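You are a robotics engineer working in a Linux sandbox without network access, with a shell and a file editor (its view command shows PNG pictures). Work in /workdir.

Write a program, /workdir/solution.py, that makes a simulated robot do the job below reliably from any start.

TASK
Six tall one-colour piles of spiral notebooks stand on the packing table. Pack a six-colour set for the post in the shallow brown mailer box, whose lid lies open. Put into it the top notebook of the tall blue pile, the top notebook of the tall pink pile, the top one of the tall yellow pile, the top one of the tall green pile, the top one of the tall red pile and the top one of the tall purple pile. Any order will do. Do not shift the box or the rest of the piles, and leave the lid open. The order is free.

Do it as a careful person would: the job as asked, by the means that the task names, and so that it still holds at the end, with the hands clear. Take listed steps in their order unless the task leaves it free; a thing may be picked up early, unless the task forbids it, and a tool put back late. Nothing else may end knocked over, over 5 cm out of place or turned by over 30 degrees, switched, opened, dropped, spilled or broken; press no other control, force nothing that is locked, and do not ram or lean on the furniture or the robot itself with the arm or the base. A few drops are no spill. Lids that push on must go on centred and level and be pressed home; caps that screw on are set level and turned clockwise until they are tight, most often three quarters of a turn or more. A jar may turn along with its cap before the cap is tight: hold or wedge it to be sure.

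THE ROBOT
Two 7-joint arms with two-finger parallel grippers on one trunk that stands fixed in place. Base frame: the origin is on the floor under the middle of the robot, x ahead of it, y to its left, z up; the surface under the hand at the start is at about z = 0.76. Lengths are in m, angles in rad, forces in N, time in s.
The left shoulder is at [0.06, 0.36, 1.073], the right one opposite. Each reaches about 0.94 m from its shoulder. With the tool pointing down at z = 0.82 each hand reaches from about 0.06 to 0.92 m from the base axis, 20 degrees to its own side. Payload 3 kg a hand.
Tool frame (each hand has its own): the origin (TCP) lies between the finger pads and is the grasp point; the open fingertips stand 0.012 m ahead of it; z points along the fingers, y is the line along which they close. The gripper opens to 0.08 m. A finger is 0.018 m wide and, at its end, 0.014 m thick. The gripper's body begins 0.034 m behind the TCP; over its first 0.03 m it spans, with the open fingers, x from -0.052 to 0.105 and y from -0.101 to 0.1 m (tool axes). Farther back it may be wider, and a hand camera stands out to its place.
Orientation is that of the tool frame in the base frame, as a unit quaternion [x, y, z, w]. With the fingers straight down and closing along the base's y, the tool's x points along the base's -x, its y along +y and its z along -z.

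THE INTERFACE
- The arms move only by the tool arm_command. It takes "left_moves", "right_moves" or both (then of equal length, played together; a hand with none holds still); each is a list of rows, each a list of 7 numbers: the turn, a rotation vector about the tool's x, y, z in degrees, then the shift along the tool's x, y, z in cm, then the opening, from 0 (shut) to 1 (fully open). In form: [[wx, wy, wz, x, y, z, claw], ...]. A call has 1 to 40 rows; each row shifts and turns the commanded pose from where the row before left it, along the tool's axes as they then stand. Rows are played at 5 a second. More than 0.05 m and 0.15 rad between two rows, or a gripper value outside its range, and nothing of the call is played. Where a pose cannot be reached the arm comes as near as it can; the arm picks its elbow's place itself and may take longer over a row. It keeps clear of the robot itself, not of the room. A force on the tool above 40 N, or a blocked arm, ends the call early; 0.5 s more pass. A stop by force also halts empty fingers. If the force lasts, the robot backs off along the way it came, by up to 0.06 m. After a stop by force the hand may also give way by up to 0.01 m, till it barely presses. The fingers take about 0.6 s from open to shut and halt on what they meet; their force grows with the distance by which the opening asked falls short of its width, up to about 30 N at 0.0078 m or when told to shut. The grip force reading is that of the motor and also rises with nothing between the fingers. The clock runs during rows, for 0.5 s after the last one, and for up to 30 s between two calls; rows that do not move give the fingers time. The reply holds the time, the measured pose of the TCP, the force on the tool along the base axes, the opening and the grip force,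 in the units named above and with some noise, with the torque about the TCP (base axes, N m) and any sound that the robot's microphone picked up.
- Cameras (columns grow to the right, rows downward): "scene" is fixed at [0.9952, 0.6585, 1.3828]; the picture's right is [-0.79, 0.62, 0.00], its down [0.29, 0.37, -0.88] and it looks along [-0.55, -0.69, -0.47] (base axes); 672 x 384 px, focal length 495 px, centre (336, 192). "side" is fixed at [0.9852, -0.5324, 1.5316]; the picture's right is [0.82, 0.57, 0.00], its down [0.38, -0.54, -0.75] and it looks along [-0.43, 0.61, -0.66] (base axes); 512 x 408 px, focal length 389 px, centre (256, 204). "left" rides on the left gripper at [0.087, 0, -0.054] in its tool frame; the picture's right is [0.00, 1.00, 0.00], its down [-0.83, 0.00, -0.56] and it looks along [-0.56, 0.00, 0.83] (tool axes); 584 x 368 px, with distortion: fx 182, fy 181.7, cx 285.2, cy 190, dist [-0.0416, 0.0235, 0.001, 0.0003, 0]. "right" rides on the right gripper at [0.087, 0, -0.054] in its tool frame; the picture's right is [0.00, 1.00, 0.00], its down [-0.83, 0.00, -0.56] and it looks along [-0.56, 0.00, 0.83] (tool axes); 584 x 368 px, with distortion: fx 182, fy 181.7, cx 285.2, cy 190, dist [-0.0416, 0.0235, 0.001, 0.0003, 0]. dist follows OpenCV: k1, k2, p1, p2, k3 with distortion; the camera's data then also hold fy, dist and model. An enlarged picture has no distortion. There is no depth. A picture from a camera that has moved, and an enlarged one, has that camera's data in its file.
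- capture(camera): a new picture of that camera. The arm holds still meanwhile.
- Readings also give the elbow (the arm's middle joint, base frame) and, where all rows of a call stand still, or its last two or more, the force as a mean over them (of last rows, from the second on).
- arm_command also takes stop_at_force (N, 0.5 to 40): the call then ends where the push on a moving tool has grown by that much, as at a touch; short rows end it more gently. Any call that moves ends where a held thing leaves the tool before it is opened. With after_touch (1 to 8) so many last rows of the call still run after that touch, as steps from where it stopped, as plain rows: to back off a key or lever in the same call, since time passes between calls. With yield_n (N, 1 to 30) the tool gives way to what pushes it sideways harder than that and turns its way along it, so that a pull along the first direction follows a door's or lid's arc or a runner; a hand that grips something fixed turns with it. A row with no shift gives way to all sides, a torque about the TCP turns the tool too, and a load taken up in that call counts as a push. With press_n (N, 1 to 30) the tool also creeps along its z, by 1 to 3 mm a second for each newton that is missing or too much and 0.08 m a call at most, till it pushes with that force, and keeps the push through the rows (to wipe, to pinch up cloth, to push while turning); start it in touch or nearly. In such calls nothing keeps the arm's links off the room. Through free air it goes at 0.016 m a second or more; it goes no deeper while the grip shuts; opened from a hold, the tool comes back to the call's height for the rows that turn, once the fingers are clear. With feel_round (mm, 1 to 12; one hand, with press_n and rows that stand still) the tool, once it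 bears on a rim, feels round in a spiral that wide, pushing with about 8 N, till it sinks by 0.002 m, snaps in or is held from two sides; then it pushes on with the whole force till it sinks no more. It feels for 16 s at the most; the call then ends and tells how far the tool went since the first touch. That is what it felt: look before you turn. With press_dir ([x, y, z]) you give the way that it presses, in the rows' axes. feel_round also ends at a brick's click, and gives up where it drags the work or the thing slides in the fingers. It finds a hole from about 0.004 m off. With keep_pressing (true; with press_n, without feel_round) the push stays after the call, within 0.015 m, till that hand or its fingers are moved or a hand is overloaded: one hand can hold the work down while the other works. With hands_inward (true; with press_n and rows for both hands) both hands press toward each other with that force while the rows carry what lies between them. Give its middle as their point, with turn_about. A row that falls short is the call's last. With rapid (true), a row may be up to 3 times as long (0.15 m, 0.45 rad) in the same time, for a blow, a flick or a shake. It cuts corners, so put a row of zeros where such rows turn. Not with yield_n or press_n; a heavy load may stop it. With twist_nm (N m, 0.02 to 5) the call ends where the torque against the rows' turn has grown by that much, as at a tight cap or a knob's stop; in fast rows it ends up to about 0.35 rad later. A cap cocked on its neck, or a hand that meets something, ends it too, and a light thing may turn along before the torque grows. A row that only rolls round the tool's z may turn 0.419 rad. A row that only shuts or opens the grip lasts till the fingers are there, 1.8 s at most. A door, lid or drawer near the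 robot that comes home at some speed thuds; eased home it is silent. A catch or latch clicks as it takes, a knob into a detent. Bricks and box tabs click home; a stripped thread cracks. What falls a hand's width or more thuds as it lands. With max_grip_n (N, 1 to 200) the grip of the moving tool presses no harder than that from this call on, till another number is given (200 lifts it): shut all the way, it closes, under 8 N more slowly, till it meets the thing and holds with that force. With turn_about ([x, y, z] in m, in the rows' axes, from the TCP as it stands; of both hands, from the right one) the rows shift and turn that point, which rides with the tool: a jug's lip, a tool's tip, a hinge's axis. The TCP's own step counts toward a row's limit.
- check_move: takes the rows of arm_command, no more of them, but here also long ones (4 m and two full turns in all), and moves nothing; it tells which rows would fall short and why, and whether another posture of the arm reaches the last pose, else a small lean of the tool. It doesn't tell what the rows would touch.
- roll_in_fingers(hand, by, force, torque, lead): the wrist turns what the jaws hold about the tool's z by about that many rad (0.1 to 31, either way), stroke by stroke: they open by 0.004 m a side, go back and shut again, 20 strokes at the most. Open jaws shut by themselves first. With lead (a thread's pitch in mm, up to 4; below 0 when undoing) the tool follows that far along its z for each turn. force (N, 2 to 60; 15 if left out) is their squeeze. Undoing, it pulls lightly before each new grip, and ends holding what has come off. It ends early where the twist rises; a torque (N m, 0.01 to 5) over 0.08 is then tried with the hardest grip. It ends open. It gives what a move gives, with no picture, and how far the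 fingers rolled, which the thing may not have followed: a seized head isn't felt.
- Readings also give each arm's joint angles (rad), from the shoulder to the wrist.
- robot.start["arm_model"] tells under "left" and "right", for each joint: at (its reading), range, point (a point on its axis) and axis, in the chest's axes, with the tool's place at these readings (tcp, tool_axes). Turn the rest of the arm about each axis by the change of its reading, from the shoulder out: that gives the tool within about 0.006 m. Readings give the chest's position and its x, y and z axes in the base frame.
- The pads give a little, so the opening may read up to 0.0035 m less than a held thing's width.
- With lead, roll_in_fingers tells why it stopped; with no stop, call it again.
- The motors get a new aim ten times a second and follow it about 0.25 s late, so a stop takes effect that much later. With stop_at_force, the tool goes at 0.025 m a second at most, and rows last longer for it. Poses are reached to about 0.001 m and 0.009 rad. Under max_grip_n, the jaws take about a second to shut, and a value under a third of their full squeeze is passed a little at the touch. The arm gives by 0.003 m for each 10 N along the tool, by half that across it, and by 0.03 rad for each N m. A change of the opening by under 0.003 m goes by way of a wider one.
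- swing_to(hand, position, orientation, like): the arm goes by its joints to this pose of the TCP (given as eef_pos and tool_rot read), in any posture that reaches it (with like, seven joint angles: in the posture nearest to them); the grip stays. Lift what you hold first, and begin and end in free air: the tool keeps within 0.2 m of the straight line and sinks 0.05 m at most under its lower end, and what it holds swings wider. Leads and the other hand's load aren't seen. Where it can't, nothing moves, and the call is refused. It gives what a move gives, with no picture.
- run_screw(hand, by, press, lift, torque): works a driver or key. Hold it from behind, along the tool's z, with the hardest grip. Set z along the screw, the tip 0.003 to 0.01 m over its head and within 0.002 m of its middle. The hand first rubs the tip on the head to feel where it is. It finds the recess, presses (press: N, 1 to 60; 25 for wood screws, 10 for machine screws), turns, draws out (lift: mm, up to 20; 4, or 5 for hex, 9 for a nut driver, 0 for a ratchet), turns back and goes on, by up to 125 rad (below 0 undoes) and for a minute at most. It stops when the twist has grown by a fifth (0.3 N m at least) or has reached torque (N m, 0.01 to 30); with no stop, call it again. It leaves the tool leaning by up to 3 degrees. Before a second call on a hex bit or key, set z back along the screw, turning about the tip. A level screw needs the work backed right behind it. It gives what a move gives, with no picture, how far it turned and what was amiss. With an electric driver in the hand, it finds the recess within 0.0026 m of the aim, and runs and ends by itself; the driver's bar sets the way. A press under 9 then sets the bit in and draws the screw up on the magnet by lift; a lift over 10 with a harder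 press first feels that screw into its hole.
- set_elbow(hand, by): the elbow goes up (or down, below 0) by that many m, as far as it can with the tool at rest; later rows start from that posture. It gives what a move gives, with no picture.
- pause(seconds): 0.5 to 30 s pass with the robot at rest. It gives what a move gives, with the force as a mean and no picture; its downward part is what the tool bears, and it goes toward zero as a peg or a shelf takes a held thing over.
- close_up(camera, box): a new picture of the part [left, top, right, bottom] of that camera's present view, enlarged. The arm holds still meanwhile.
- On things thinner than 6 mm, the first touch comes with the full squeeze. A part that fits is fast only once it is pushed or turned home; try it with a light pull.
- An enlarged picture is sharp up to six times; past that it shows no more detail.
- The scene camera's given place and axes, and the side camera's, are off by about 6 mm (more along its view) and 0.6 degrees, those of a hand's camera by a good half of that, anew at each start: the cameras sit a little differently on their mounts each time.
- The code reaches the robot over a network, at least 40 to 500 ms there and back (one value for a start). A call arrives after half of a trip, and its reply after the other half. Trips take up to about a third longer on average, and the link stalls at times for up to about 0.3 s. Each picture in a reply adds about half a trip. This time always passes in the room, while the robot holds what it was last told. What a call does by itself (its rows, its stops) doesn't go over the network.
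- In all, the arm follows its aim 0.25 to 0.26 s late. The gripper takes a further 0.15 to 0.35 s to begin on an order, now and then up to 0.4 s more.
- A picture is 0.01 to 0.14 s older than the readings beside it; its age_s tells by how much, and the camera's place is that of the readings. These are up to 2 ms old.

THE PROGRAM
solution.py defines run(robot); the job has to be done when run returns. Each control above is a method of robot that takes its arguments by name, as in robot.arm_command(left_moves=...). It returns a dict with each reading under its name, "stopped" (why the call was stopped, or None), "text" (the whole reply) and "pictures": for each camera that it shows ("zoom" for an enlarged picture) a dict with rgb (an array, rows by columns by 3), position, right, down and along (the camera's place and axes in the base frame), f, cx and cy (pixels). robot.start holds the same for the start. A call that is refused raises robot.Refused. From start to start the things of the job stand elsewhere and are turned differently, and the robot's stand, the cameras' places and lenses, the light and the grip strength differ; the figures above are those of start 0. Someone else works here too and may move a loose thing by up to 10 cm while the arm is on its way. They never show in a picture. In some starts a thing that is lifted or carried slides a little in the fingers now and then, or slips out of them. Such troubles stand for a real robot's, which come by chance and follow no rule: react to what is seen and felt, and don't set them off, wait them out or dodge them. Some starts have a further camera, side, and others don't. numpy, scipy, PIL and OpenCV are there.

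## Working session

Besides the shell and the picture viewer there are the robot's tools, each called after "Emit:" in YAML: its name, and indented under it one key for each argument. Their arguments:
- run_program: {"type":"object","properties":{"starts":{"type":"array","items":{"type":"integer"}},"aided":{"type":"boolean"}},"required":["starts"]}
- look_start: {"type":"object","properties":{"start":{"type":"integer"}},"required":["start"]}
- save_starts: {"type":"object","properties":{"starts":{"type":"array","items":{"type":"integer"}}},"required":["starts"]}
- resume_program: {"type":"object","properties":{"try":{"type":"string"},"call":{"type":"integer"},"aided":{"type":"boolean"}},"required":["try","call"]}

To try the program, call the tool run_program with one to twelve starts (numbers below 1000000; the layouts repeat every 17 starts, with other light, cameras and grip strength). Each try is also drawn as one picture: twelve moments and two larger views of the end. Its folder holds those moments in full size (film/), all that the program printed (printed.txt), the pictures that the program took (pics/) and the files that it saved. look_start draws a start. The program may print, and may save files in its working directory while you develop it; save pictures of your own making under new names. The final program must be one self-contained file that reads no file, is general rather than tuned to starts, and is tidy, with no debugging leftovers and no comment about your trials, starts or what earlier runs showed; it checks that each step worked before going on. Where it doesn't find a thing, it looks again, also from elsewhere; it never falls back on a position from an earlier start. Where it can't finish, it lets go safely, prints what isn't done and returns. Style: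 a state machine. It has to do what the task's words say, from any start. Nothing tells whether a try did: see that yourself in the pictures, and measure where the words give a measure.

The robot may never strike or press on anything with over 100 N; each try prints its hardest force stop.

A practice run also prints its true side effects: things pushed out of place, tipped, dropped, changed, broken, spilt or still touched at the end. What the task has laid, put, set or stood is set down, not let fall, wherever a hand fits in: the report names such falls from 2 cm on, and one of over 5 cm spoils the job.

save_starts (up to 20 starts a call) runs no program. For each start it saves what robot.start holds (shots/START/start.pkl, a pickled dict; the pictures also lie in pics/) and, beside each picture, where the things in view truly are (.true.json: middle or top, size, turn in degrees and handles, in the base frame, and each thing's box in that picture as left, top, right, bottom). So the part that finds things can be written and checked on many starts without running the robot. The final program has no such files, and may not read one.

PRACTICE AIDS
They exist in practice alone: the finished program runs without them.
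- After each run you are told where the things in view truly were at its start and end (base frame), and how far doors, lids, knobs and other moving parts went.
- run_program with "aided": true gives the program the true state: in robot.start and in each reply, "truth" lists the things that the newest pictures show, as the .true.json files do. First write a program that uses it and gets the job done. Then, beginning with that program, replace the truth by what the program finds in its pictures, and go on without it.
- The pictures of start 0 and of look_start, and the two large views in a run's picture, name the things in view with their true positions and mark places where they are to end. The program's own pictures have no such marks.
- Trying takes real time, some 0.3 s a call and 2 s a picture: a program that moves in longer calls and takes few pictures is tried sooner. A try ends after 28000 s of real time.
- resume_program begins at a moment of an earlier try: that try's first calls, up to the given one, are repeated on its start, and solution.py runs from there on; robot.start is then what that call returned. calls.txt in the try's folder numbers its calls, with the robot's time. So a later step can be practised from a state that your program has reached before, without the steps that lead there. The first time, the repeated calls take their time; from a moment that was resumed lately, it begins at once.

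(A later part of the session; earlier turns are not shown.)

Emit:
run_program:
  starts: [0,1,3,4,5,6,7,16]
  aided: true

```text
start 0: the program ran to its end; ended at 307 s after 184 calls; force stops 0; side effects: none; picture: runs/006_start0/film.png
truly, at the start (base frame, m): spiral notebook middle [0.75, 0.302, 0.94], turned 90.0 degrees; mailer box middle [0.332, 0.135, 0.792], turned 122.0 degrees; spiral notebook middle [0.719, 0.172, 0.924], turned 90.0 degrees; spiral notebook middle [0.714, 0.062, 0.916], turned 90.0 degrees; spiral notebook middle [0.715, -0.275, 0.906], turned 90.0 degrees; spiral notebook middle [0.72, -0.172, 0.906], turned 90.0 degrees; spiral notebook middle [0.715, -0.058, 0.896], turned 90.0 degrees; mailer box flap middle [0.548, -0.213, 0.876], turned to 0.0 degrees (shut 100.0, open 0.0); far ear of the mailer box flap middle [0.458, -0.275, 0.877], turned to 0.0 degrees (shut 95.0, open 0.0); notebook cover middle [0.715, -0.27, 0.91], turned to -0.0 degrees (shut 0.0, open 185.0); near ear of the mailer box flap middle [0.643, -0.161, 0.877], turned to 0.0 degrees (shut 95.0, open 0.0); notebook cover middle [0.72, -0.167, 0.91], turned to -0.0 degrees (shut 0.0, open 185.0); notebook cover middle [0.741, -0.277, 0.9], turned to -0.0 degrees (shut 0.0, open 185.0); spiral notebook middle [0.742, -0.281, 0.895], turned 100.0 degrees; notebook cover middle [0.741, -0.268, 0.891], turned to -0.0 degrees (shut 0.0, open 185.0); spiral notebook middle [0.74, -0.263, 0.887], turned -78.0 degrees
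truly, at the end (base frame, m): spiral notebook middle [0.382, 0.091, 0.769], turned 121.0 degrees; mailer box middle [0.336, 0.135, 0.792], turned 119.0 degrees; spiral notebook middle [0.287, 0.179, 0.769], turned -63.0 degrees; spiral notebook middle [0.386, 0.095, 0.78], turned 119.0 degrees; spiral notebook middle [0.332, 0.188, 0.778], turned 119.0 degrees; spiral notebook middle [0.389, 0.09, 0.79], turned 119.0 degrees; spiral notebook middle [0.33, 0.194, 0.788], turned 119.0 degrees; notebook cover middle [0.386, 0.094, 0.794], turned to -0.0 degrees (shut 0.0, open 185.0); notebook cover middle [0.384, 0.099, 0.784], turned to -0.0 degrees (shut 0.0, open 185.0); notebook cover middle [0.379, 0.095, 0.773], turned to -0.0 degrees (shut 0.0, open 185.0); notebook cover middle [0.327, 0.198, 0.792], turned to -0.0 degrees (shut 0.0, open 185.0); notebook cover middle [0.33, 0.192, 0.782], turned to -0.0 degrees (shut 0.0, open 185.0); notebook cover middle [0.289, 0.175, 0.773], turned to -0.0 degrees (shut 0.0, open 185.0); mailer box lid middle [0.461, -0.087, 0.849], turned to 170.0 degrees (shut 0.0, open 170.0); mailer box flap middle [0.538, -0.222, 0.874], turned to -4.2 degrees (shut 100.0, open 0.0); far ear of the mailer box flap middle [0.446, -0.281, 0.874], turned to -1.0 degrees (shut 95.0, open 0.0)
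truly, parts that move: mailer box flap turns from 100 (shut) to 0 (open) degrees: 0 at the start, -4.2 to 0 on the way, -4.2 at the end; far ear of the mailer box flap turns from 95 (shut) to 0 (open) degrees: 0 at the start, -1 to 0 on the way, -1 at the end; notebook cover turns from 0 (shut) to 185 (open) degrees: -0 at the start, -0 to -0 on the way, -0 at the end; near ear of the mailer box flap turns from 95 (shut) to 0 (open) degrees: 0 at the start, -10 to 0 on the way, -10 at the end; notebook cover turns from 0 (shut) to 185 (open) degrees: -0 at the start, -0 to -0 on the way, -0 at the end; notebook cover turns from 0 (shut) to 185 (open) degrees: -0 at the start, -0 to -0 on the way, -0 at the end; notebook cover turns from 0 (shut) to 185 (open) degrees: -0 at the start, -0 to -0 on the way, -0 at the end; mailer box lid turns from 0 (shut) to 170 (open) degrees: 170 at the start, 170 to 170 on the way, 170 at the end

start 1: the program ran to its end; ended at 370 s after 184 calls; force stops 0; side effects: none; picture: runs/006_start1/film.png
truly, at the start (base frame, m): spiral notebook middle [0.9, 0.252, 0.94], turned 90.0 degrees; mailer box middle [0.543, 0.193, 0.792], turned 57.0 degrees; spiral notebook middle [0.869, 0.122, 0.924], turned 90.0 degrees; spiral notebook middle [0.864, 0.012, 0.916], turned 90.0 degrees; spiral notebook middle [0.865, -0.325, 0.906], turned 90.0 degrees; spiral notebook middle [0.87, -0.222, 0.906], turned 90.0 degrees; spiral notebook middle [0.865, -0.108, 0.896], turned 90.0 degrees; near ear of the mailer box flap middle [0.407, -0.214, 0.877], turned to 0.0 degrees (shut 95.0, open 0.0); notebook cover middle [0.9, 0.257, 0.944], turned to -0.0 degrees (shut 0.0, open 185.0); notebook cover middle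 [0.865, -0.32, 0.91], turned to -0.0 degrees (shut 0.0, open 185.0); notebook cover middle [0.869, 0.126, 0.928], turned to -0.0 degrees (shut 0.0, open 185.0); binding coil middle [0.839, 0.408, 0.886], turned -176.0 degrees; binding coil middle [0.854, 0.409, 0.886], turned -176.0 degrees; notebook cover middle [0.87, -0.217, 0.91], turned to -0.0 degrees (shut 0.0, open 185.0); notebook cover middle [0.922, 0.259, 0.935], turned to -0.0 degrees (shut 0.0, open 185.0); notebook cover middle [0.92, 0.252, 0.926], turned to -0.0 degrees (shut 0.0, open 185.0)
truly, at the end (base frame, m): spiral notebook middle [0.557, 0.124, 0.769], turned 58.0 degrees; mailer box middle [0.57, 0.187, 0.792], turned 61.0 degrees; spiral notebook middle [0.611, 0.217, 0.769], turned 66.0 degrees; spiral notebook middle [0.583, 0.251, 0.778], turned -122.0 degrees; spiral notebook middle [0.555, 0.117, 0.779], turned 58.0 degrees; spiral notebook middle [0.556, 0.133, 0.788], turned 64.0 degrees; spiral notebook middle [0.618, 0.227, 0.788], turned 62.0 degrees; notebook cover middle [0.558, 0.138, 0.792], turned to -0.0 degrees (shut 0.0, open 185.0); notebook cover middle [0.558, 0.122, 0.783], turned to -0.0 degrees (shut 0.0, open 185.0); mailer box lid middle [0.445, -0.035, 0.849], turned to 170.0 degrees (shut 0.0, open 170.0); notebook cover middle [0.559, 0.128, 0.773], turned to -0.0 degrees (shut 0.0, open 185.0); notebook cover middle [0.62, 0.231, 0.792], turned to -0.0 degrees (shut 0.0, open 185.0); notebook cover middle [0.581, 0.247, 0.782], turned to -0.0 degrees (shut 0.0, open 185.0); notebook cover middle [0.613, 0.222, 0.773], turned to -0.0 degrees (shut 0.0, open 185.0); mailer box flap middle [0.369, -0.17, 0.874], turned to -2.8 degrees (shut 100.0, open 0.0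); notebook cover middle [0.894, 0.121, 0.918], turned to -0.0 degrees (shut 0.0, open 185.0)
truly, parts that move: near ear of the mailer box flap turns from 95 (shut) to 0 (open) degrees: 0 at the start, 0 to 0 on the way, 0 at the end; notebook cover turns from 0 (shut) to 185 (open) degrees: -0 at the start, -0 to -0 on the way, -0 at the end; notebook cover turns from 0 (shut) to 185 (open) degrees: -0 at the start, -0 to -0 on the way, -0 at the end; notebook cover turns from 0 (shut) to 185 (open) degrees: -0 at the start, -0 to -0 on the way, -0 at the end; notebook cover turns from 0 (shut) to 185 (open) degrees: -0 at the start, -0 to -0 on the way, -0 at the end; notebook cover turns from 0 (shut) to 185 (open) degrees: -0 at the start, -0 to -0 on the way, -0 at the end; notebook cover turns from 0 (shut) to 185 (open) degrees: -0 at the start, -0 to -0 on the way, -0 at the end; notebook cover turns from 0 (shut) to 185 (open) degrees: -0 at the start, -0 to -0 on the way, -0 at the end

start 3: the program ran to its end; ended at 333 s after 185 calls; force stops 0; side effects: none; picture: runs/006_start3/film.png
truly, at the start (base frame, m): spiral notebook middle [0.85, 0.402, 0.94], turned 90.0 degrees; mailer box middle [0.507, -0.039, 0.792], turned 40.0 degrees; spiral notebook middle [0.819, 0.272, 0.924], turned 90.0 degrees; spiral notebook middle [0.814, 0.162, 0.916], turned 90.0 degrees; spiral notebook middle [0.815, -0.175, 0.906], turned 90.0 degrees; spiral notebook middle [0.82, -0.072, 0.906], turned 90.0 degrees; spiral notebook middle [0.815, 0.042, 0.896], turned 90.0 degrees; notebook cover middle [0.819, 0.276, 0.928], turned to -0.0 degrees (shut 0.0, open 185.0); notebook cover middle [0.85, 0.407, 0.944], turned to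 -0.0 degrees (shut 0.0, open 185.0); notebook cover middle [0.815, -0.17, 0.91], turned to -0.0 degrees (shut 0.0, open 185.0); notebook cover middle [0.844, 0.274, 0.917], turned to -0.0 degrees (shut 0.0, open 185.0); spiral notebook middle [0.843, 0.269, 0.913], turned 86.0 degrees; notebook cover middle [0.844, 0.281, 0.909], turned to -0.0 degrees (shut 0.0, open 185.0); notebook cover middle [0.872, 0.409, 0.935], turned to -0.0 degrees (shut 0.0, open 185.0); spiral notebook middle [0.844, 0.286, 0.905], turned -94.0 degrees; notebook cover middle [0.87, 0.402, 0.926], turned to -0.0 degrees (shut 0.0, open 185.0)
truly, at the end (base frame, m): spiral notebook middle [0.511, -0.119, 0.778], turned -134.0 degrees; mailer box middle [0.524, -0.069, 0.792], turned 46.0 degrees; spiral notebook middle [0.579, -0.047, 0.789], turned 46.0 degrees; spiral notebook middle [0.5, -0.129, 0.787], turned 46.0 degrees; spiral notebook middle [0.575, -0.046, 0.769], turned 45.0 degrees; spiral notebook middle [0.5, -0.128, 0.769], turned 46.0 degrees; spiral notebook middle [0.583, -0.043, 0.779], turned 46.0 degrees; notebook cover middle [0.582, -0.044, 0.793], turned to -0.0 degrees (shut 0.0, open 185.0); notebook cover middle [0.504, -0.125, 0.791], turned to -0.0 degrees (shut 0.0, open 185.0); notebook cover middle [0.507, -0.122, 0.782], turned to -0.0 degrees (shut 0.0, open 185.0); notebook cover middle [0.586, -0.039, 0.783], turned to -0.0 degrees (shut 0.0, open 185.0); notebook cover middle [0.579, -0.042, 0.773], turned to -0.0 degrees (shut 0.0, open 185.0); notebook cover middle [0.503, -0.124, 0.773], turned to -0.0 degrees (shut 0.0, open 185.0); mailer box lid middle [0.348, -0.254, 0.849], turned to 170.0 degrees (shut 0.0, open 170.0); notebook cover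 middle [0.834, 0.048, 0.892], turned to -0.0 degrees (shut 0.0, open 185.0); spiral notebook middle [0.834, 0.053, 0.888], turned -89.0 degrees
truly, parts that move: notebook cover turns from 0 (shut) to 185 (open) degrees: -0 at the start, -0 to -0 on the way, -0 at the end; notebook cover turns from 0 (shut) to 185 (open) degrees: -0 at the start, -0 to -0 on the way, -0 at the end; notebook cover turns from 0 (shut) to 185 (open) degrees: -0 at the start, -0 to -0 on the way, -0 at the end; notebook cover turns from 0 (shut) to 185 (open) degrees: -0 at the start, -0 to -0 on the way, -0 at the end; notebook cover turns from 0 (shut) to 185 (open) degrees: -0 at the start, -0 to -0 on the way, -0 at the end; notebook cover turns from 0 (shut) to 185 (open) degrees: -0 at the start, -0 to -0 on the way, -0 at the end; notebook cover turns from 0 (shut) to 185 (open) degrees: -0 at the start, -0 to -0 on the way, -0 at the end; notebook cover turns from 0 (shut) to 185 (open) degrees: -0 at the start, -0 to -0 on the way, -0 at the end

start 4: the program ran to its end; ended at 326 s after 182 calls; force stops 0; side effects: none; picture: runs/006_start4/film.png
truly, at the start (base frame, m): spiral notebook middle [0.8, 0.352, 0.94], turned 90.0 degrees; mailer box middle [0.504, 0.083, 0.792], turned -75.0 degrees; spiral notebook middle [0.769, 0.222, 0.924], turned 90.0 degrees; spiral notebook middle [0.764, 0.112, 0.916], turned 90.0 degrees; spiral notebook middle [0.765, -0.225, 0.906], turned 90.0 degrees; spiral notebook middle [0.77, -0.122, 0.906], turned 90.0 degrees; spiral notebook middle [0.765, -0.008, 0.896], turned 90.0 degrees; notebook cover middle [0.8, 0.357, 0.944], turned to -0.0 degrees (shut 0.0, open 185.0); notebook cover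 middle [0.769, 0.227, 0.928], turned to -0.0 degrees (shut 0.0, open 185.0); notebook cover middle [0.765, -0.22, 0.91], turned to -0.0 degrees (shut 0.0, open 185.0); notebook cover middle [0.822, 0.359, 0.935], turned to -0.0 degrees (shut 0.0, open 185.0); notebook cover middle [0.82, 0.353, 0.926], turned to -0.0 degrees (shut 0.0, open 185.0); spiral notebook middle [0.823, 0.364, 0.931], turned -96.0 degrees; spiral notebook middle [0.819, 0.348, 0.922], turned 83.0 degrees; notebook cover middle [0.794, 0.224, 0.917], turned to -0.0 degrees (shut 0.0, open 185.0); notebook cover middle [0.77, -0.117, 0.91], turned to -0.0 degrees (shut 0.0, open 185.0)
truly, at the end (base frame, m): spiral notebook middle [0.551, 0.031, 0.769], turned 106.0 degrees; mailer box middle [0.51, 0.085, 0.792], turned -74.0 degrees; spiral notebook middle [0.518, 0.143, 0.769], turned 106.0 degrees; spiral notebook middle [0.549, 0.039, 0.779], turned 106.0 degrees; spiral notebook middle [0.517, 0.143, 0.78], turned 105.0 degrees; spiral notebook middle [0.55, 0.033, 0.789], turned 105.0 degrees; spiral notebook middle [0.508, 0.156, 0.789], turned 112.0 degrees; notebook cover middle [0.548, 0.038, 0.793], turned to -0.0 degrees (shut 0.0, open 185.0); notebook cover middle [0.547, 0.044, 0.783], turned to -0.0 degrees (shut 0.0, open 185.0); notebook cover middle [0.506, 0.161, 0.792], turned to -0.0 degrees (shut 0.0, open 185.0); notebook cover middle [0.549, 0.035, 0.773], turned to -0.0 degrees (shut 0.0, open 185.0); notebook cover middle [0.516, 0.148, 0.784], turned to -0.0 degrees (shut 0.0, open 185.0); notebook cover middle [0.517, 0.148, 0.773], turned to -0.0 degrees (shut 0.0, open 185.0); mailer box lid middle [0.441, 0.33, 0.849], turned to 170.0 degrees (shut 0.0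, open 170.0); notebook cover middle [0.784, -0.002, 0.892], turned to -0.0 degrees (shut 0.0, open 185.0); spiral notebook middle [0.784, 0.003, 0.888], turned -89.0 degrees
truly, parts that move: notebook cover turns from 0 (shut) to 185 (open) degrees: -0 at the start, -0 to -0 on the way, -0 at the end; notebook cover turns from 0 (shut) to 185 (open) degrees: -0 at the start, -0 to -0 on the way, -0 at the end; notebook cover turns from 0 (shut) to 185 (open) degrees: -0 at the start, -0 to -0 on the way, -0 at the end; notebook cover turns from 0 (shut) to 185 (open) degrees: -0 at the start, -0 to -0 on the way, -0 at the end; notebook cover turns from 0 (shut) to 185 (open) degrees: -0 at the start, -0 to -0 on the way, -0 at the end; notebook cover turns from 0 (shut) to 185 (open) degrees: -0 at the start, -0 to -0 on the way, -0 at the end; notebook cover turns from 0 (shut) to 185 (open) degrees: -0 at the start, -0 to -0 on the way, -0 at the end; notebook cover turns from 0 (shut) to 185 (open) degrees: -0 at the start, -0 to -0 on the way, -0 at the end

start 5: the program ran to its end; ended at 307 s after 185 calls; force stops 0; side effects: none; picture: runs/006_start5/film.png
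truly, at the start (base frame, m): spiral notebook middle [0.8, 0.302, 0.94], turned 90.0 degrees; mailer box middle [0.537, -0.007, 0.792], turned -46.0 degrees; spiral notebook middle [0.769, 0.172, 0.924], turned 90.0 degrees; spiral notebook middle [0.764, 0.062, 0.916], turned 90.0 degrees; spiral notebook middle [0.765, -0.275, 0.906], turned 90.0 degrees; spiral notebook middle [0.77, -0.172, 0.906], turned 90.0 degrees; spiral notebook middle [0.765, -0.058, 0.896], turned 90.0 degrees; notebook cover middle [0.765, -0.27, 0.91], turned to -0.0 degrees (shut 0.0, open 185.0); notebook cover middle [0.77, -0.167, 0.91], turned to -0.0 degrees (shut 0.0, open 185.0); notebook cover middle [0.791, -0.277, 0.9], turned to -0.0 degrees (shut 0.0, open 185.0); spiral notebook middle [0.792, -0.281, 0.895], turned 100.0 degrees; notebook cover middle [0.791, -0.268, 0.891], turned to -0.0 degrees (shut 0.0, open 185.0); spiral notebook middle [0.79, -0.263, 0.887], turned -78.0 degrees; notebook cover middle [0.794, -0.164, 0.9], turned to -0.0 degrees (shut 0.0, open 185.0); stiff spiral notebook middle [0.793, -0.278, 0.878], turned 100.0 degrees; spiral notebook middle [0.794, -0.169, 0.896], turned 95.0 degrees
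truly, at the end (base frame, m): spiral notebook middle [0.626, -0.016, 0.779], turned 133.0 degrees; mailer box middle [0.565, 0.018, 0.792], turned -49.0 degrees; spiral notebook middle [0.619, -0.008, 0.789], turned 130.0 degrees; spiral notebook middle [0.545, 0.077, 0.788], turned 132.0 degrees; spiral notebook middle [0.509, 0.05, 0.769], turned -46.0 degrees; spiral notebook middle [0.621, -0.011, 0.769], turned 133.0 degrees; spiral notebook middle [0.549, 0.072, 0.778], turned 133.0 degrees; notebook cover middle [0.541, 0.081, 0.792], turned to -0.0 degrees (shut 0.0, open 185.0); notebook cover middle [0.545, 0.075, 0.782], turned to -0.0 degrees (shut 0.0, open 185.0); mailer box lid middle [0.397, 0.21, 0.849], turned to 170.0 degrees (shut 0.0, open 170.0); notebook cover middle [0.513, 0.047, 0.773], turned to -0.0 degrees (shut 0.0, open 185.0); notebook cover middle [0.616, -0.004, 0.792], turned to -0.0 degrees (shut 0.0, open 185.0); notebook cover middle [0.622, -0.012, 0.783], turned to -0.0 degrees (shut 0.0, open 185.0); notebook cover middle [0.618, -0.008, 0.773], turned to -0.0 degrees (shut 0.0, open 185.0); notebook cover middle [0.785, 0.069, 0.909], turned to -0.0 degrees (shut 0.0, open 185.0); spiral notebook middle [0.786, 0.064, 0.905], turned 91.0 degrees
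truly, parts that move: notebook cover turns from 0 (shut) to 185 (open) degrees: -0 at the start, -0 to -0 on the way, -0 at the end; notebook cover turns from 0 (shut) to 185 (open) degrees: -0 at the start, -0 to -0 on the way, -0 at the end; notebook cover turns from 0 (shut) to 185 (open) degrees: -0 at the start, -0 to -0 on the way, -0 at the end; notebook cover turns from 0 (shut) to 185 (open) degrees: -0 at the start, -0 to -0 on the way, -0 at the end; notebook cover turns from 0 (shut) to 185 (open) degrees: -0 at the start, -0 to -0 on the way, -0 at the end; notebook cover turns from 0 (shut) to 185 (open) degrees: -0 at the start, -0 to -0 on the way, -0 at the end; notebook cover turns from 0 (shut) to 185 (open) degrees: -0 at the start, -0 to -0 on the way, -0 at the end; notebook cover turns from 0 (shut) to 185 (open) degrees: -0 at the start, -0 to -0 on the way, -0 at the end

start 6: the program ran to its end; ended at 329 s after 183 calls; force stops 0; side effects: none; picture: runs/006_start6/film.png
truly, at the start (base frame, m): spiral notebook middle [0.75, 0.302, 0.94], turned 90.0 degrees; mailer box middle [0.478, 0.081, 0.792], turned -71.0 degrees; spiral notebook middle [0.719, 0.172, 0.924], turned 90.0 degrees; spiral notebook middle [0.714, 0.062, 0.916], turned 90.0 degrees; spiral notebook middle [0.715, -0.275, 0.906], turned 90.0 degrees; spiral notebook middle [0.72, -0.172, 0.906], turned 90.0 degrees; spiral notebook middle [0.715, -0.058, 0.896], turned 90.0 degrees; notebook cover middle [0.75, 0.307, 0.944], turned to -0.0 degrees (shut 0.0, open 185.0); notebook cover middle [0.719, 0.176, 0.928], turned to -0.0 degrees (shut 0.0, open 185.0); notebook cover middle [0.772, 0.309, 0.935], turned to -0.0 degrees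 (shut 0.0, open 185.0); notebook cover middle [0.77, 0.302, 0.926], turned to -0.0 degrees (shut 0.0, open 185.0); spiral notebook middle [0.773, 0.314, 0.931], turned -96.0 degrees; spiral notebook middle [0.769, 0.297, 0.922], turned 83.0 degrees; notebook cover middle [0.744, 0.174, 0.917], turned to -0.0 degrees (shut 0.0, open 185.0); notebook cover middle [0.744, 0.181, 0.909], turned to -0.0 degrees (shut 0.0, open 185.0); spiral notebook middle [0.743, 0.169, 0.913], turned 86.0 degrees
truly, at the end (base frame, m): spiral notebook middle [0.534, 0.036, 0.769], turned 104.0 degrees; mailer box middle [0.494, 0.093, 0.792], turned -76.0 degrees; spiral notebook middle [0.503, 0.151, 0.769], turned 107.0 degrees; spiral notebook middle [0.532, 0.045, 0.779], turned 104.0 degrees; spiral notebook middle [0.505, 0.147, 0.78], turned 106.0 degrees; spiral notebook middle [0.525, 0.037, 0.789], turned 104.0 degrees; spiral notebook middle [0.494, 0.159, 0.789], turned 108.0 degrees; notebook cover middle [0.523, 0.042, 0.793], turned to -0.0 degrees (shut 0.0, open 185.0); notebook cover middle [0.53, 0.049, 0.783], turned to -0.0 degrees (shut 0.0, open 185.0); notebook cover middle [0.493, 0.164, 0.792], turned to -0.0 degrees (shut 0.0, open 185.0); notebook cover middle [0.533, 0.041, 0.773], turned to -0.0 degrees (shut 0.0, open 185.0); notebook cover middle [0.504, 0.151, 0.784], turned to -0.0 degrees (shut 0.0, open 185.0); notebook cover middle [0.502, 0.156, 0.773], turned to -0.0 degrees (shut 0.0, open 185.0); notebook cover middle [0.735, 0.069, 0.909], turned to -0.0 degrees (shut 0.0, open 185.0); spiral notebook middle [0.735, 0.064, 0.905], turned 91.0 degrees; notebook cover middle [0.732, 0.075, 0.9], turned to -0.0 degrees (shut 0.0, open 185.0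)
truly, parts that move: notebook cover turns from 0 (shut) to 185 (open) degrees: -0 at the start, -0 to -0 on the way, -0 at the end; notebook cover turns from 0 (shut) to 185 (open) degrees: -0 at the start, -0 to -0 on the way, -0 at the end; notebook cover turns from 0 (shut) to 185 (open) degrees: -0 at the start, -0 to -0 on the way, -0 at the end; notebook cover turns from 0 (shut) to 185 (open) degrees: -0 at the start, -0 to -0 on the way, -0 at the end; notebook cover turns from 0 (shut) to 185 (open) degrees: -0 at the start, -0 to -0 on the way, -0 at the end; notebook cover turns from 0 (shut) to 185 (open) degrees: -0 at the start, -0 to -0 on the way, -0 at the end; notebook cover turns from 0 (shut) to 185 (open) degrees: -0 at the start, -0 to -0 on the way, -0 at the end; notebook cover turns from 0 (shut) to 185 (open) degrees: -0 at the start, -0 to -0 on the way, -0 at the end

start 7: the program ran to its end; ended at 301 s after 183 calls; force stops 0; side effects: none; picture: runs/006_start7/film.png
truly, at the start (base frame, m): spiral notebook middle [0.8, 0.252, 0.94], turned 90.0 degrees; mailer box middle [0.472, -0.32, 0.792], turned 35.0 degrees; spiral notebook middle [0.769, 0.122, 0.924], turned 90.0 degrees; spiral notebook middle [0.764, 0.012, 0.916], turned 90.0 degrees; spiral notebook middle [0.765, -0.325, 0.906], turned 90.0 degrees; spiral notebook middle [0.77, -0.222, 0.906], turned 90.0 degrees; spiral notebook middle [0.765, -0.108, 0.896], turned 90.0 degrees; notebook cover middle [0.765, -0.32, 0.91], turned to -0.0 degrees (shut 0.0, open 185.0); notebook cover middle [0.791, -0.327, 0.9], turned to -0.0 degrees (shut 0.0, open 185.0); spiral notebook middle [0.792, -0.331, 0.895], turned 100.0 degrees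; notebook cover middle [0.77, -0.217, 0.91], turned to -0.0 degrees (shut 0.0, open 185.0); notebook cover middle [0.791, -0.318, 0.891], turned to -0.0 degrees (shut 0.0, open 185.0); spiral notebook middle [0.79, -0.313, 0.887], turned -78.0 degrees; stiff spiral notebook middle [0.793, -0.328, 0.878], turned 100.0 degrees; stiff spiral notebook middle [0.791, -0.311, 0.87], turned -79.0 degrees; notebook cover middle [0.794, -0.214, 0.9], turned to -0.0 degrees (shut 0.0, open 185.0)
truly, at the end (base frame, m): spiral notebook middle [0.446, -0.371, 0.779], turned 34.0 degrees; mailer box middle [0.479, -0.326, 0.792], turned 34.0 degrees; spiral notebook middle [0.537, -0.315, 0.789], turned 34.0 degrees; spiral notebook middle [0.444, -0.379, 0.789], turned 34.0 degrees; spiral notebook middle [0.439, -0.381, 0.769], turned 34.0 degrees; spiral notebook middle [0.534, -0.316, 0.769], turned 34.0 degrees; spiral notebook middle [0.54, -0.305, 0.779], turned 35.0 degrees; notebook cover middle [0.542, -0.312, 0.793], turned to -0.0 degrees (shut 0.0, open 185.0); notebook cover middle [0.448, -0.376, 0.793], turned to -0.0 degrees (shut 0.0, open 185.0); notebook cover middle [0.45, -0.368, 0.782], turned to -0.0 degrees (shut 0.0, open 185.0); notebook cover middle [0.545, -0.302, 0.782], turned to -0.0 degrees (shut 0.0, open 185.0); notebook cover middle [0.539, -0.314, 0.773], turned to -0.0 degrees (shut 0.0, open 185.0); notebook cover middle [0.444, -0.378, 0.773], turned to -0.0 degrees (shut 0.0, open 185.0); mailer box lid middle [0.268, -0.469, 0.849], turned to 170.0 degrees (shut 0.0, open 170.0); notebook cover middle [0.794, -0.215, 0.9], turned to -0.0 degrees (shut 0.0, open 185.0); notebook cover middle [0.791, -0.328, 0.9], turned to -0.0 degrees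 (shut 0.0, open 185.0)
truly, parts that move: notebook cover turns from 0 (shut) to 185 (open) degrees: -0 at the start, -0 to -0 on the way, -0 at the end; notebook cover turns from 0 (shut) to 185 (open) degrees: -0 at the start, -0 to -0 on the way, -0 at the end; notebook cover turns from 0 (shut) to 185 (open) degrees: -0 at the start, -0 to -0 on the way, -0 at the end; notebook cover turns from 0 (shut) to 185 (open) degrees: -0 at the start, -0 to -0 on the way, -0 at the end; notebook cover turns from 0 (shut) to 185 (open) degrees: -0 at the start, -0 to -0 on the way, -0 at the end; notebook cover turns from 0 (shut) to 185 (open) degrees: -0 at the start, -0 to -0 on the way, -0 at the end; notebook cover turns from 0 (shut) to 185 (open) degrees: -0 at the start, -0 to -0 on the way, -0 at the end; notebook cover turns from 0 (shut) to 185 (open) degrees: -0 at the start, -0 to -0 on the way, -0 at the end

start 16: the program ran to its end; ended at 282 s after 175 calls; force stops 0; side effects: pink notebook was dropped, not set down; spiral notebook was let fall 22 cm into its place; picture: runs/006_start16/film.png
truly, at the start (base frame, m): spiral notebook middle [0.95, 0.302, 0.94], turned 90.0 degrees; mailer box middle [0.584, -0.212, 0.792], turned 11.0 degrees; spiral notebook middle [0.919, 0.172, 0.924], turned 90.0 degrees; spiral notebook middle [0.914, 0.062, 0.916], turned 90.0 degrees; spiral notebook middle [0.915, -0.275, 0.906], turned 90.0 degrees; spiral notebook middle [0.92, -0.172, 0.906], turned 90.0 degrees; spiral notebook middle [0.915, -0.058, 0.896], turned 90.0 degrees; wrapped exercise book pack middle [0.573, 0.825, 0.786], turned -110.0 degrees; exercise book middle [0.57, 0.78, 0.764], turned 90.0 degrees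; mailer box lid middle [0.334, -0.261, 0.849], turned to 170.0 degrees (shut 0.0, open 170.0)
truly, at the end (base frame, m): spiral notebook middle [0.531, -0.268, 0.78], turned 12.0 degrees; mailer box middle [0.586, -0.232, 0.792], turned 12.0 degrees; spiral notebook middle [0.643, -0.244, 0.78], turned 12.0 degrees; spiral notebook middle [0.539, -0.263, 0.789], turned 13.0 degrees; spiral notebook middle [0.644, -0.245, 0.769], turned 12.0 degrees; spiral notebook middle [0.792, -0.151, 0.765], turned 93.0 degrees; spiral notebook middle [0.529, -0.265, 0.769], turned 11.0 degrees; notebook cover middle [0.544, -0.262, 0.793], turned to -0.0 degrees (shut 0.0, open 185.0); notebook cover middle [0.536, -0.267, 0.784], turned to -0.0 degrees (shut 0.0, open 185.0); notebook cover middle [0.534, -0.264, 0.773], turned to -0.0 degrees (shut 0.0, open 185.0); notebook cover middle [0.648, -0.243, 0.784], turned to -0.0 degrees (shut 0.0, open 185.0); mailer box lid middle [0.336, -0.285, 0.849], turned to 170.0 degrees (shut 0.0, open 170.0); notebook cover middle [0.648, -0.244, 0.773], turned to -0.0 degrees (shut 0.0, open 185.0); notebook cover middle [0.792, -0.146, 0.761], turned to -0.0 degrees (shut 0.0, open 185.0); mailer box flap middle [0.185, -0.317, 0.875], turned to -1.5 degrees (shut 100.0, open 0.0); far ear of the mailer box flap middle [0.157, -0.212, 0.875], turned to -0.9 degrees (shut 95.0, open 0.0)
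truly, parts that move: mailer box lid turns from 0 (shut) to 170 (open) degrees: 170 at the start, 170 to 170 on the way, 170 at the end; notebook cover turns from 0 (shut) to 185 (open) degrees: -0 at the start, -0 to -0 on the way, -0 at the end; notebook cover turns from 0 (shut) to 185 (open) degrees: -0 at the start, -0 to -0 on the way, -0 at the end; notebook cover turns from 0 (shut) to 185 (open) degrees: -0 at the start, -0 to -0 on the way, -0 at the end; notebook cover turns from 0 (shut) to 185 (open) degrees: -0 at the start, -0 to -0 on the way, -0 at the end; notebook cover turns from 0 (shut) to 185 (open) degrees: -0 at the start, -0 to -0 on the way, -0 at the end; notebook cover turns from 0 (shut) to 185 (open) degrees: -0 at the start, -0 to -0 on the way, -0 at the end; notebook cover turns from 0 (shut) to 185 (open) degrees: -0 at the start, -0 to -0 on the way, -0 at the end
```

```bash
cd /workdir; for s in 0 1 3 4 5 6 7 16; do echo "start $s: $(grep -E '^  box' runs/006_start$s/printed.txt | sed 's/  box //; s/, 0.792.*//' | tr '\n' ' ')"; echo "    $(grep -E 'in hand' runs/006_start$s/printed.txt | sed 's/  in hand//; s/0\.0*//g; s/  */ /g' | tr '\n' ' ') refused $(grep -c refused runs/006_start$s/printed.txt) stops $(grep -c stopped runs/006_start$s/printed.txt)"; done; sed -n '/=== book 1/,/=== book 2/p' runs/006_start16/printed.txt | cut -c1-250 | tail -n +11;  sed -n '/=== book 1/,/=== book 2/p' runs/006_start5/printed.txt | cut -c1-90 | tail -n 22
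```

```text
start 0: [0.332, 0.135 [0.332, 0.135 [0.321, 0.127 [0.329, 0.13 [0.332, 0.132 [0.336, 0.135 
     [-4 - 57]  [-4 -1 65]  [2 61]  [ 5 -1 58]  [8 1 57]  [5 1 61]  refused 0 stops 6
start 1: [0.543, 0.193 [0.548, 0.185 [0.562, 0.19 [0.559, 0.192 [0.57, 0.187 [0.57, 0.187 
     [-3 -1 67]  [-3 - 64]  [-2 56]  [5 1 56]  [4 57]  [5 59]  refused 0 stops 5
start 3: [0.507, -0.039 [0.517, -0.054 [0.517, -0.054 [0.522, -0.059 [0.52, -0.056 [0.522, -0.063 
     [ 5 -1 71]  [ 4 - 58]  [ 5 -1 6 ]  [3 59]  [6 1 58]  [1 1 6 ]  refused 0 stops 6
start 4: [0.504, 0.083 [0.505, 0.083 [0.506, 0.084 [0.506, 0.084 [0.507, 0.084 [0.51, 0.085 
     [-3 55]  [-3 - 62]  [-2 57]  [4 56]  [4 1 59]  [4 57]  refused 0 stops 6
start 5: [0.537, -0.007 [0.535, -0.009 [0.548, 0.006 [0.551, 0.008 [0.555, 0.012 [0.562, 0.015 
     [ 5 -1 59]  [4 1 64]  [5 1 59]  [-5 1 58]  [-5 61]  [-2 - 57]  refused 0 stops 6
start 6: [0.478, 0.081 [0.479, 0.081 [0.487, 0.088 [0.487, 0.088 [0.494, 0.093 [0.494, 0.093 
     [-5 -1 56]  [-1 - 7 ]  [-2 - 56]  [5 59]  [4 1 62]  [5 57]  refused 0 stops 6
start 7: [0.472, -0.32 [0.472, -0.32 [0.478, -0.325 [0.478, -0.325 [0.478, -0.325 [0.479, -0.326 
     [4 56]  [ 4 -1 57]  [5 59]  [-5 57]  [-5 1 59]  [-1 1 57]  refused 0 stops 6
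start 16: [0.584, -0.212 [0.584, -0.213 [0.584, -0.213 [0.582, -0.223 [0.583, -0.224 [0.585, -0.231 
     [4 1 59]  [-111 95 165]  [4 68]  [-4 1 57]  [-4 -1 6 ]  [-2 -1 58]  refused 0 stops 6
  92.5 r grip err [-0.6  0.2  0.2] 0.08 F [-0.2 -0.7 -0.1] w 0.0162 q [ 0.37  0.92 -0.22  1.17 -0.08  0.36 -1.21]  
  93.7 r grip err [-0.5  0.2  0.7] 0.23 F [ 0.8 -0.3  1.5] w 0.0085 q [ 0.37  0.92 -0.22  1.17 -0.08  0.36 -1.2 ]  
            book ([0.96, -0.173, 0.948], 90.0, 45, [0.899, 0.997])
  96.1 r move err [ 26.6  -0.7 -25.8] 0.37 F [-0.1  0.1  0.8] w 0.0 q [ 0.49  0.54 -0.3   1.55 -0.12  0.36 -1.18] stopped in row 10 (right hand): the held thing left the tool; the commanded pose is now the measured one ['stopped in row 10 (right hand
            book ([0.944, -0.17, 0.896], 95.0, 2, [0.888, 0.903])
   cost [3.064] 37
  99.4 r swing dq 0.04 err [-0.4  0.2  0.7] 0.16 F [-0.1 -0.2 -0.8] w 0.0 q [-0.57 -0.28  0.94  2.14 -0.35  1.28  0.27]  
 101.4 r move err [ 0.2  0.6 -0.4] 0.21 F [ 0.3 -0.4 -0.2] w 0.0 q [-0.59  0.12  1.03  2.31 -0.77  1.09  0.73]  
  box [0.584, -0.213, 0.792] foot [ 0.541 -0.296  0.763] 90
  in hand [-0.111  0.095  0.165]
LOST
 102.9 r grip err [ 0.2  0.4 -0.2] 0.15 F [ 0.2 -0.5 -1. ] w 0.08 q [-0.59  0.12  1.03  2.31 -0.76  1.09  0.73]  
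 104.7 r move err [-0.1 -0.5  0.1] 0.16 F [-0.6 -0.3  0.4] w 0.08 q [-0.58 -0.28  0.95  2.14 -0.35  1.28  0.27]  
=== book 2 [ 0.915 -0.058  0.896]
 105.6 r swing dq 0.03 err [-0.2 -0.2  0.4] 0.21 F [-0.2  0.7  0. ] w 0.0079 q [-0.97  0.9
 107.5 r move err [-1.  -0.2  1.8] 0.23 F [0.5 1.  0.8] w 0.0079 q [-0.82  0.95  1.37  2.1
  box [0.535, -0.009, 0.792] foot [0.631 0.003 0.763] 90
  in hand [0.004 0.001 0.064]
 109.3 r move err [-0.6 -0.8 -0.1] 0.29 F [ 1.1 -1.1  0.1] w 0.008 q [-0.7   1.04  1.18  2
            book ([0.615, -0.018, 0.823], 134.0, 59, [0.766, 0.88])
 110.8 r move err [-0.2  0.1 18.4] 0.29 F [-0.5  0.  -1. ] w 0.008 q [-0.7   1.04  1.18  2
            book ([0.616, -0.017, 0.819], 134.0, 58, [0.763, 0.876])
   touch dz [-0.     0.     0.014]
 112.0 r grip err [ 0.   0.  -0.1] 0.00 F [0. 0. 0.] w 0.0399 q [-0.7   1.04  1.18  2.12 -
 112.8 r move err [ 1.  -0.5  0.6] 0.00 F [ 0.3 -0.3  0.2] w 0.0399 q [-0.68  1.05  1.17  
 114.0 r grip err [ 0.9 -0.2  0.6] 0.00 F [ 0.6  0.1 -0.7] w 0.0801 q [-0.68  1.05  1.17  
            book ([0.608, -0.024, 0.807], 134.0, 40, [0.763, 0.852])
 116.2 r move err [1.1 0.2 0.1] 0.36 F [-0.4 -0.1  0.5] w 0.0801 q [-0.58  1.08  1.13  2.0
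            book ([0.605, -0.024, 0.794], 132.0, 24, [0.762, 0.826])
 118.0 r move err [0.8 0.3 0.2] 0.22 F [ 0.1  0.5 -0.5] w 0.0801 q [-0.46  1.13  1.11  1.8
            book ([0.603, -0.025, 0.769], 131.0, 1, [0.762, 0.777])
 120.4 r move err [ 0.3  0.5 -0.1] 0.28 F [ 0.8  0.3 -0.6] w 0.0801 q [-0.5   1.1   1.12  
            book ([0.603, -0.025, 0.769], 131.0, 1, [0.762, 0.777])
 122.8 r move err [-0.5  0.   0.2] 0.41 F [-0.7  0.3 -0.4] w 0.0801 q [-0.81  0.93  1.36  
 124.8 r move err [-0.5  0.1 -0.8] 0.51 F [0.1 0.2 0.2] w 0.0801 q [-0.97  0.89  1.75  2.1
=== book 2 [ 0.765 -0.058  0.896]
```

```bash
cd /workdir && ls && ls runs && cat src/10_geometry.py
```

```text
exp
kin1.py
last.sh
mock.py
mont.py
pics
runs
shots
solution.py
src
start0
v
002_start2
003_start2
004_start2
005_start2
006_start0
006_start1
006_start16
006_start3
006_start4
006_start5
006_start6
006_start7
import itertools

import cv2
import numpy as np
from scipy.optimize import least_squares
from scipy.spatial.transform import Rotation

UP = np.array([0.0, 0.0, 1.0])
HANDS = ("left", "right")


def unit(v):
    return np.asarray(v, float) / np.linalg.norm(v)


def level(angle):
    """The horizontal unit vector with this heading."""
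    return np.array([np.cos(angle), np.sin(angle), 0.0])


def turn(rotvec):
    return cv2.Rodrigues(np.asarray(rotvec, float))[0]


def turn_of(matrix):
    return Rotation.from_matrix(matrix).as_rotvec()


def pitched(heading, pitch, side):
    """Tool axes with the fingers along the heading, pitched down, one over the other.

    side is +1 with the hand camera on the left of the heading and -1 on its right.
    """
    z = level(heading) * np.cos(pitch) - UP * np.sin(pitch)
    x = side * level(heading + np.pi / 2)
    return np.column_stack([x, np.cross(z, x), z])


class Kinematics:
    """One arm's joints; every method works on a whole batch of postures at once."""

    def __init__(self, model, chest_position, chest_axes):
        chest = np.array(chest_axes).T
        self.zero = np.array(model["at"])
        self.low, self.high = np.array(model["range"]).T
        self.points = np.array(model["point"] + [model["tcp"]]) @ chest.T + chest_position
        self.axes = np.array([unit(a) for a in model["axis"]]) @ chest.T
        self.tool = chest @ np.array(model["tool_axes"]).T
        self.cross = np.array([np.cross(np.eye(3), a) for a in self.axes])
        self.shoulder = self.points[0]

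    def forward(self, q):
        """The joints' points with the TCP last, the joints' axes and the tool's axes."""
        change = np.atleast_2d(q) - self.zero
        frame = np.tile(np.eye(3), (len(change), 1, 1))
        points, axes = [np.tile(self.points[0], (len(change), 1))], []
        for j, k in enumerate(self.cross):
            axes.append(frame @ self.axes[j])
            angle = change[:, j, None, None]
            frame = frame @ (np.eye(3) + np.sin(angle) * k + (1 - np.cos(angle)) * (k @ k))
            points.append(points[-1] + frame @ (self.points[j + 1] - self.points[j]))
        return np.stack(points, 1), np.stack(axes, 1), frame @ self.tool

    @staticmethod
    def jacobian(points, axes):
        """Rows: shift of the TCP, then its turn as the shift at the end of a 0.3 m lever."""
        shift = np.cross(axes, points[:, 7:] - points[:, :7])
        return np.concatenate([shift, 0.3 * axes], 2).transpose(0, 2, 1)

    def solve(self, q, position, axes, rounds):
        """From each posture, the nearest one that has this tool pose, and whether it does."""
        q = np.array(q, float, ndmin=2)
        for _ in range(rounds + 1):
            points, joint_axes, tool = self.forward(q)
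            miss = np.hstack([position - points[:, 7], 0.3 * turn_of(axes @ tool.transpose(0, 2, 1))])
            size = np.linalg.norm(miss, axis=1)
            if size.max() < 2e-4:
                break
            jac = self.jacobian(points, joint_axes)
            normal = jac @ jac.transpose(0, 2, 1) + (1e-5 + 0.3 * size**2)[:, None, None] * np.eye(6)
            step = jac.transpose(0, 2, 1) @ np.linalg.solve(normal, miss[..., None])
            q = np.clip(q + step[..., 0], self.low, self.high)
        return q, size < 1.5e-3

    def postures(self, position, axes):
        """A spread of the postures that have this tool pose."""
        seeds = np.random.default_rng(0).uniform(self.low, self.high, (160, 7))
        seeds[:, :3] *= 0.5
        q, reached = self.solve(seeds, position, axes, 50)
        q = q[reached]
        return q[np.unique(np.round(q / 0.15), axis=0, return_index=True)[1]]
```

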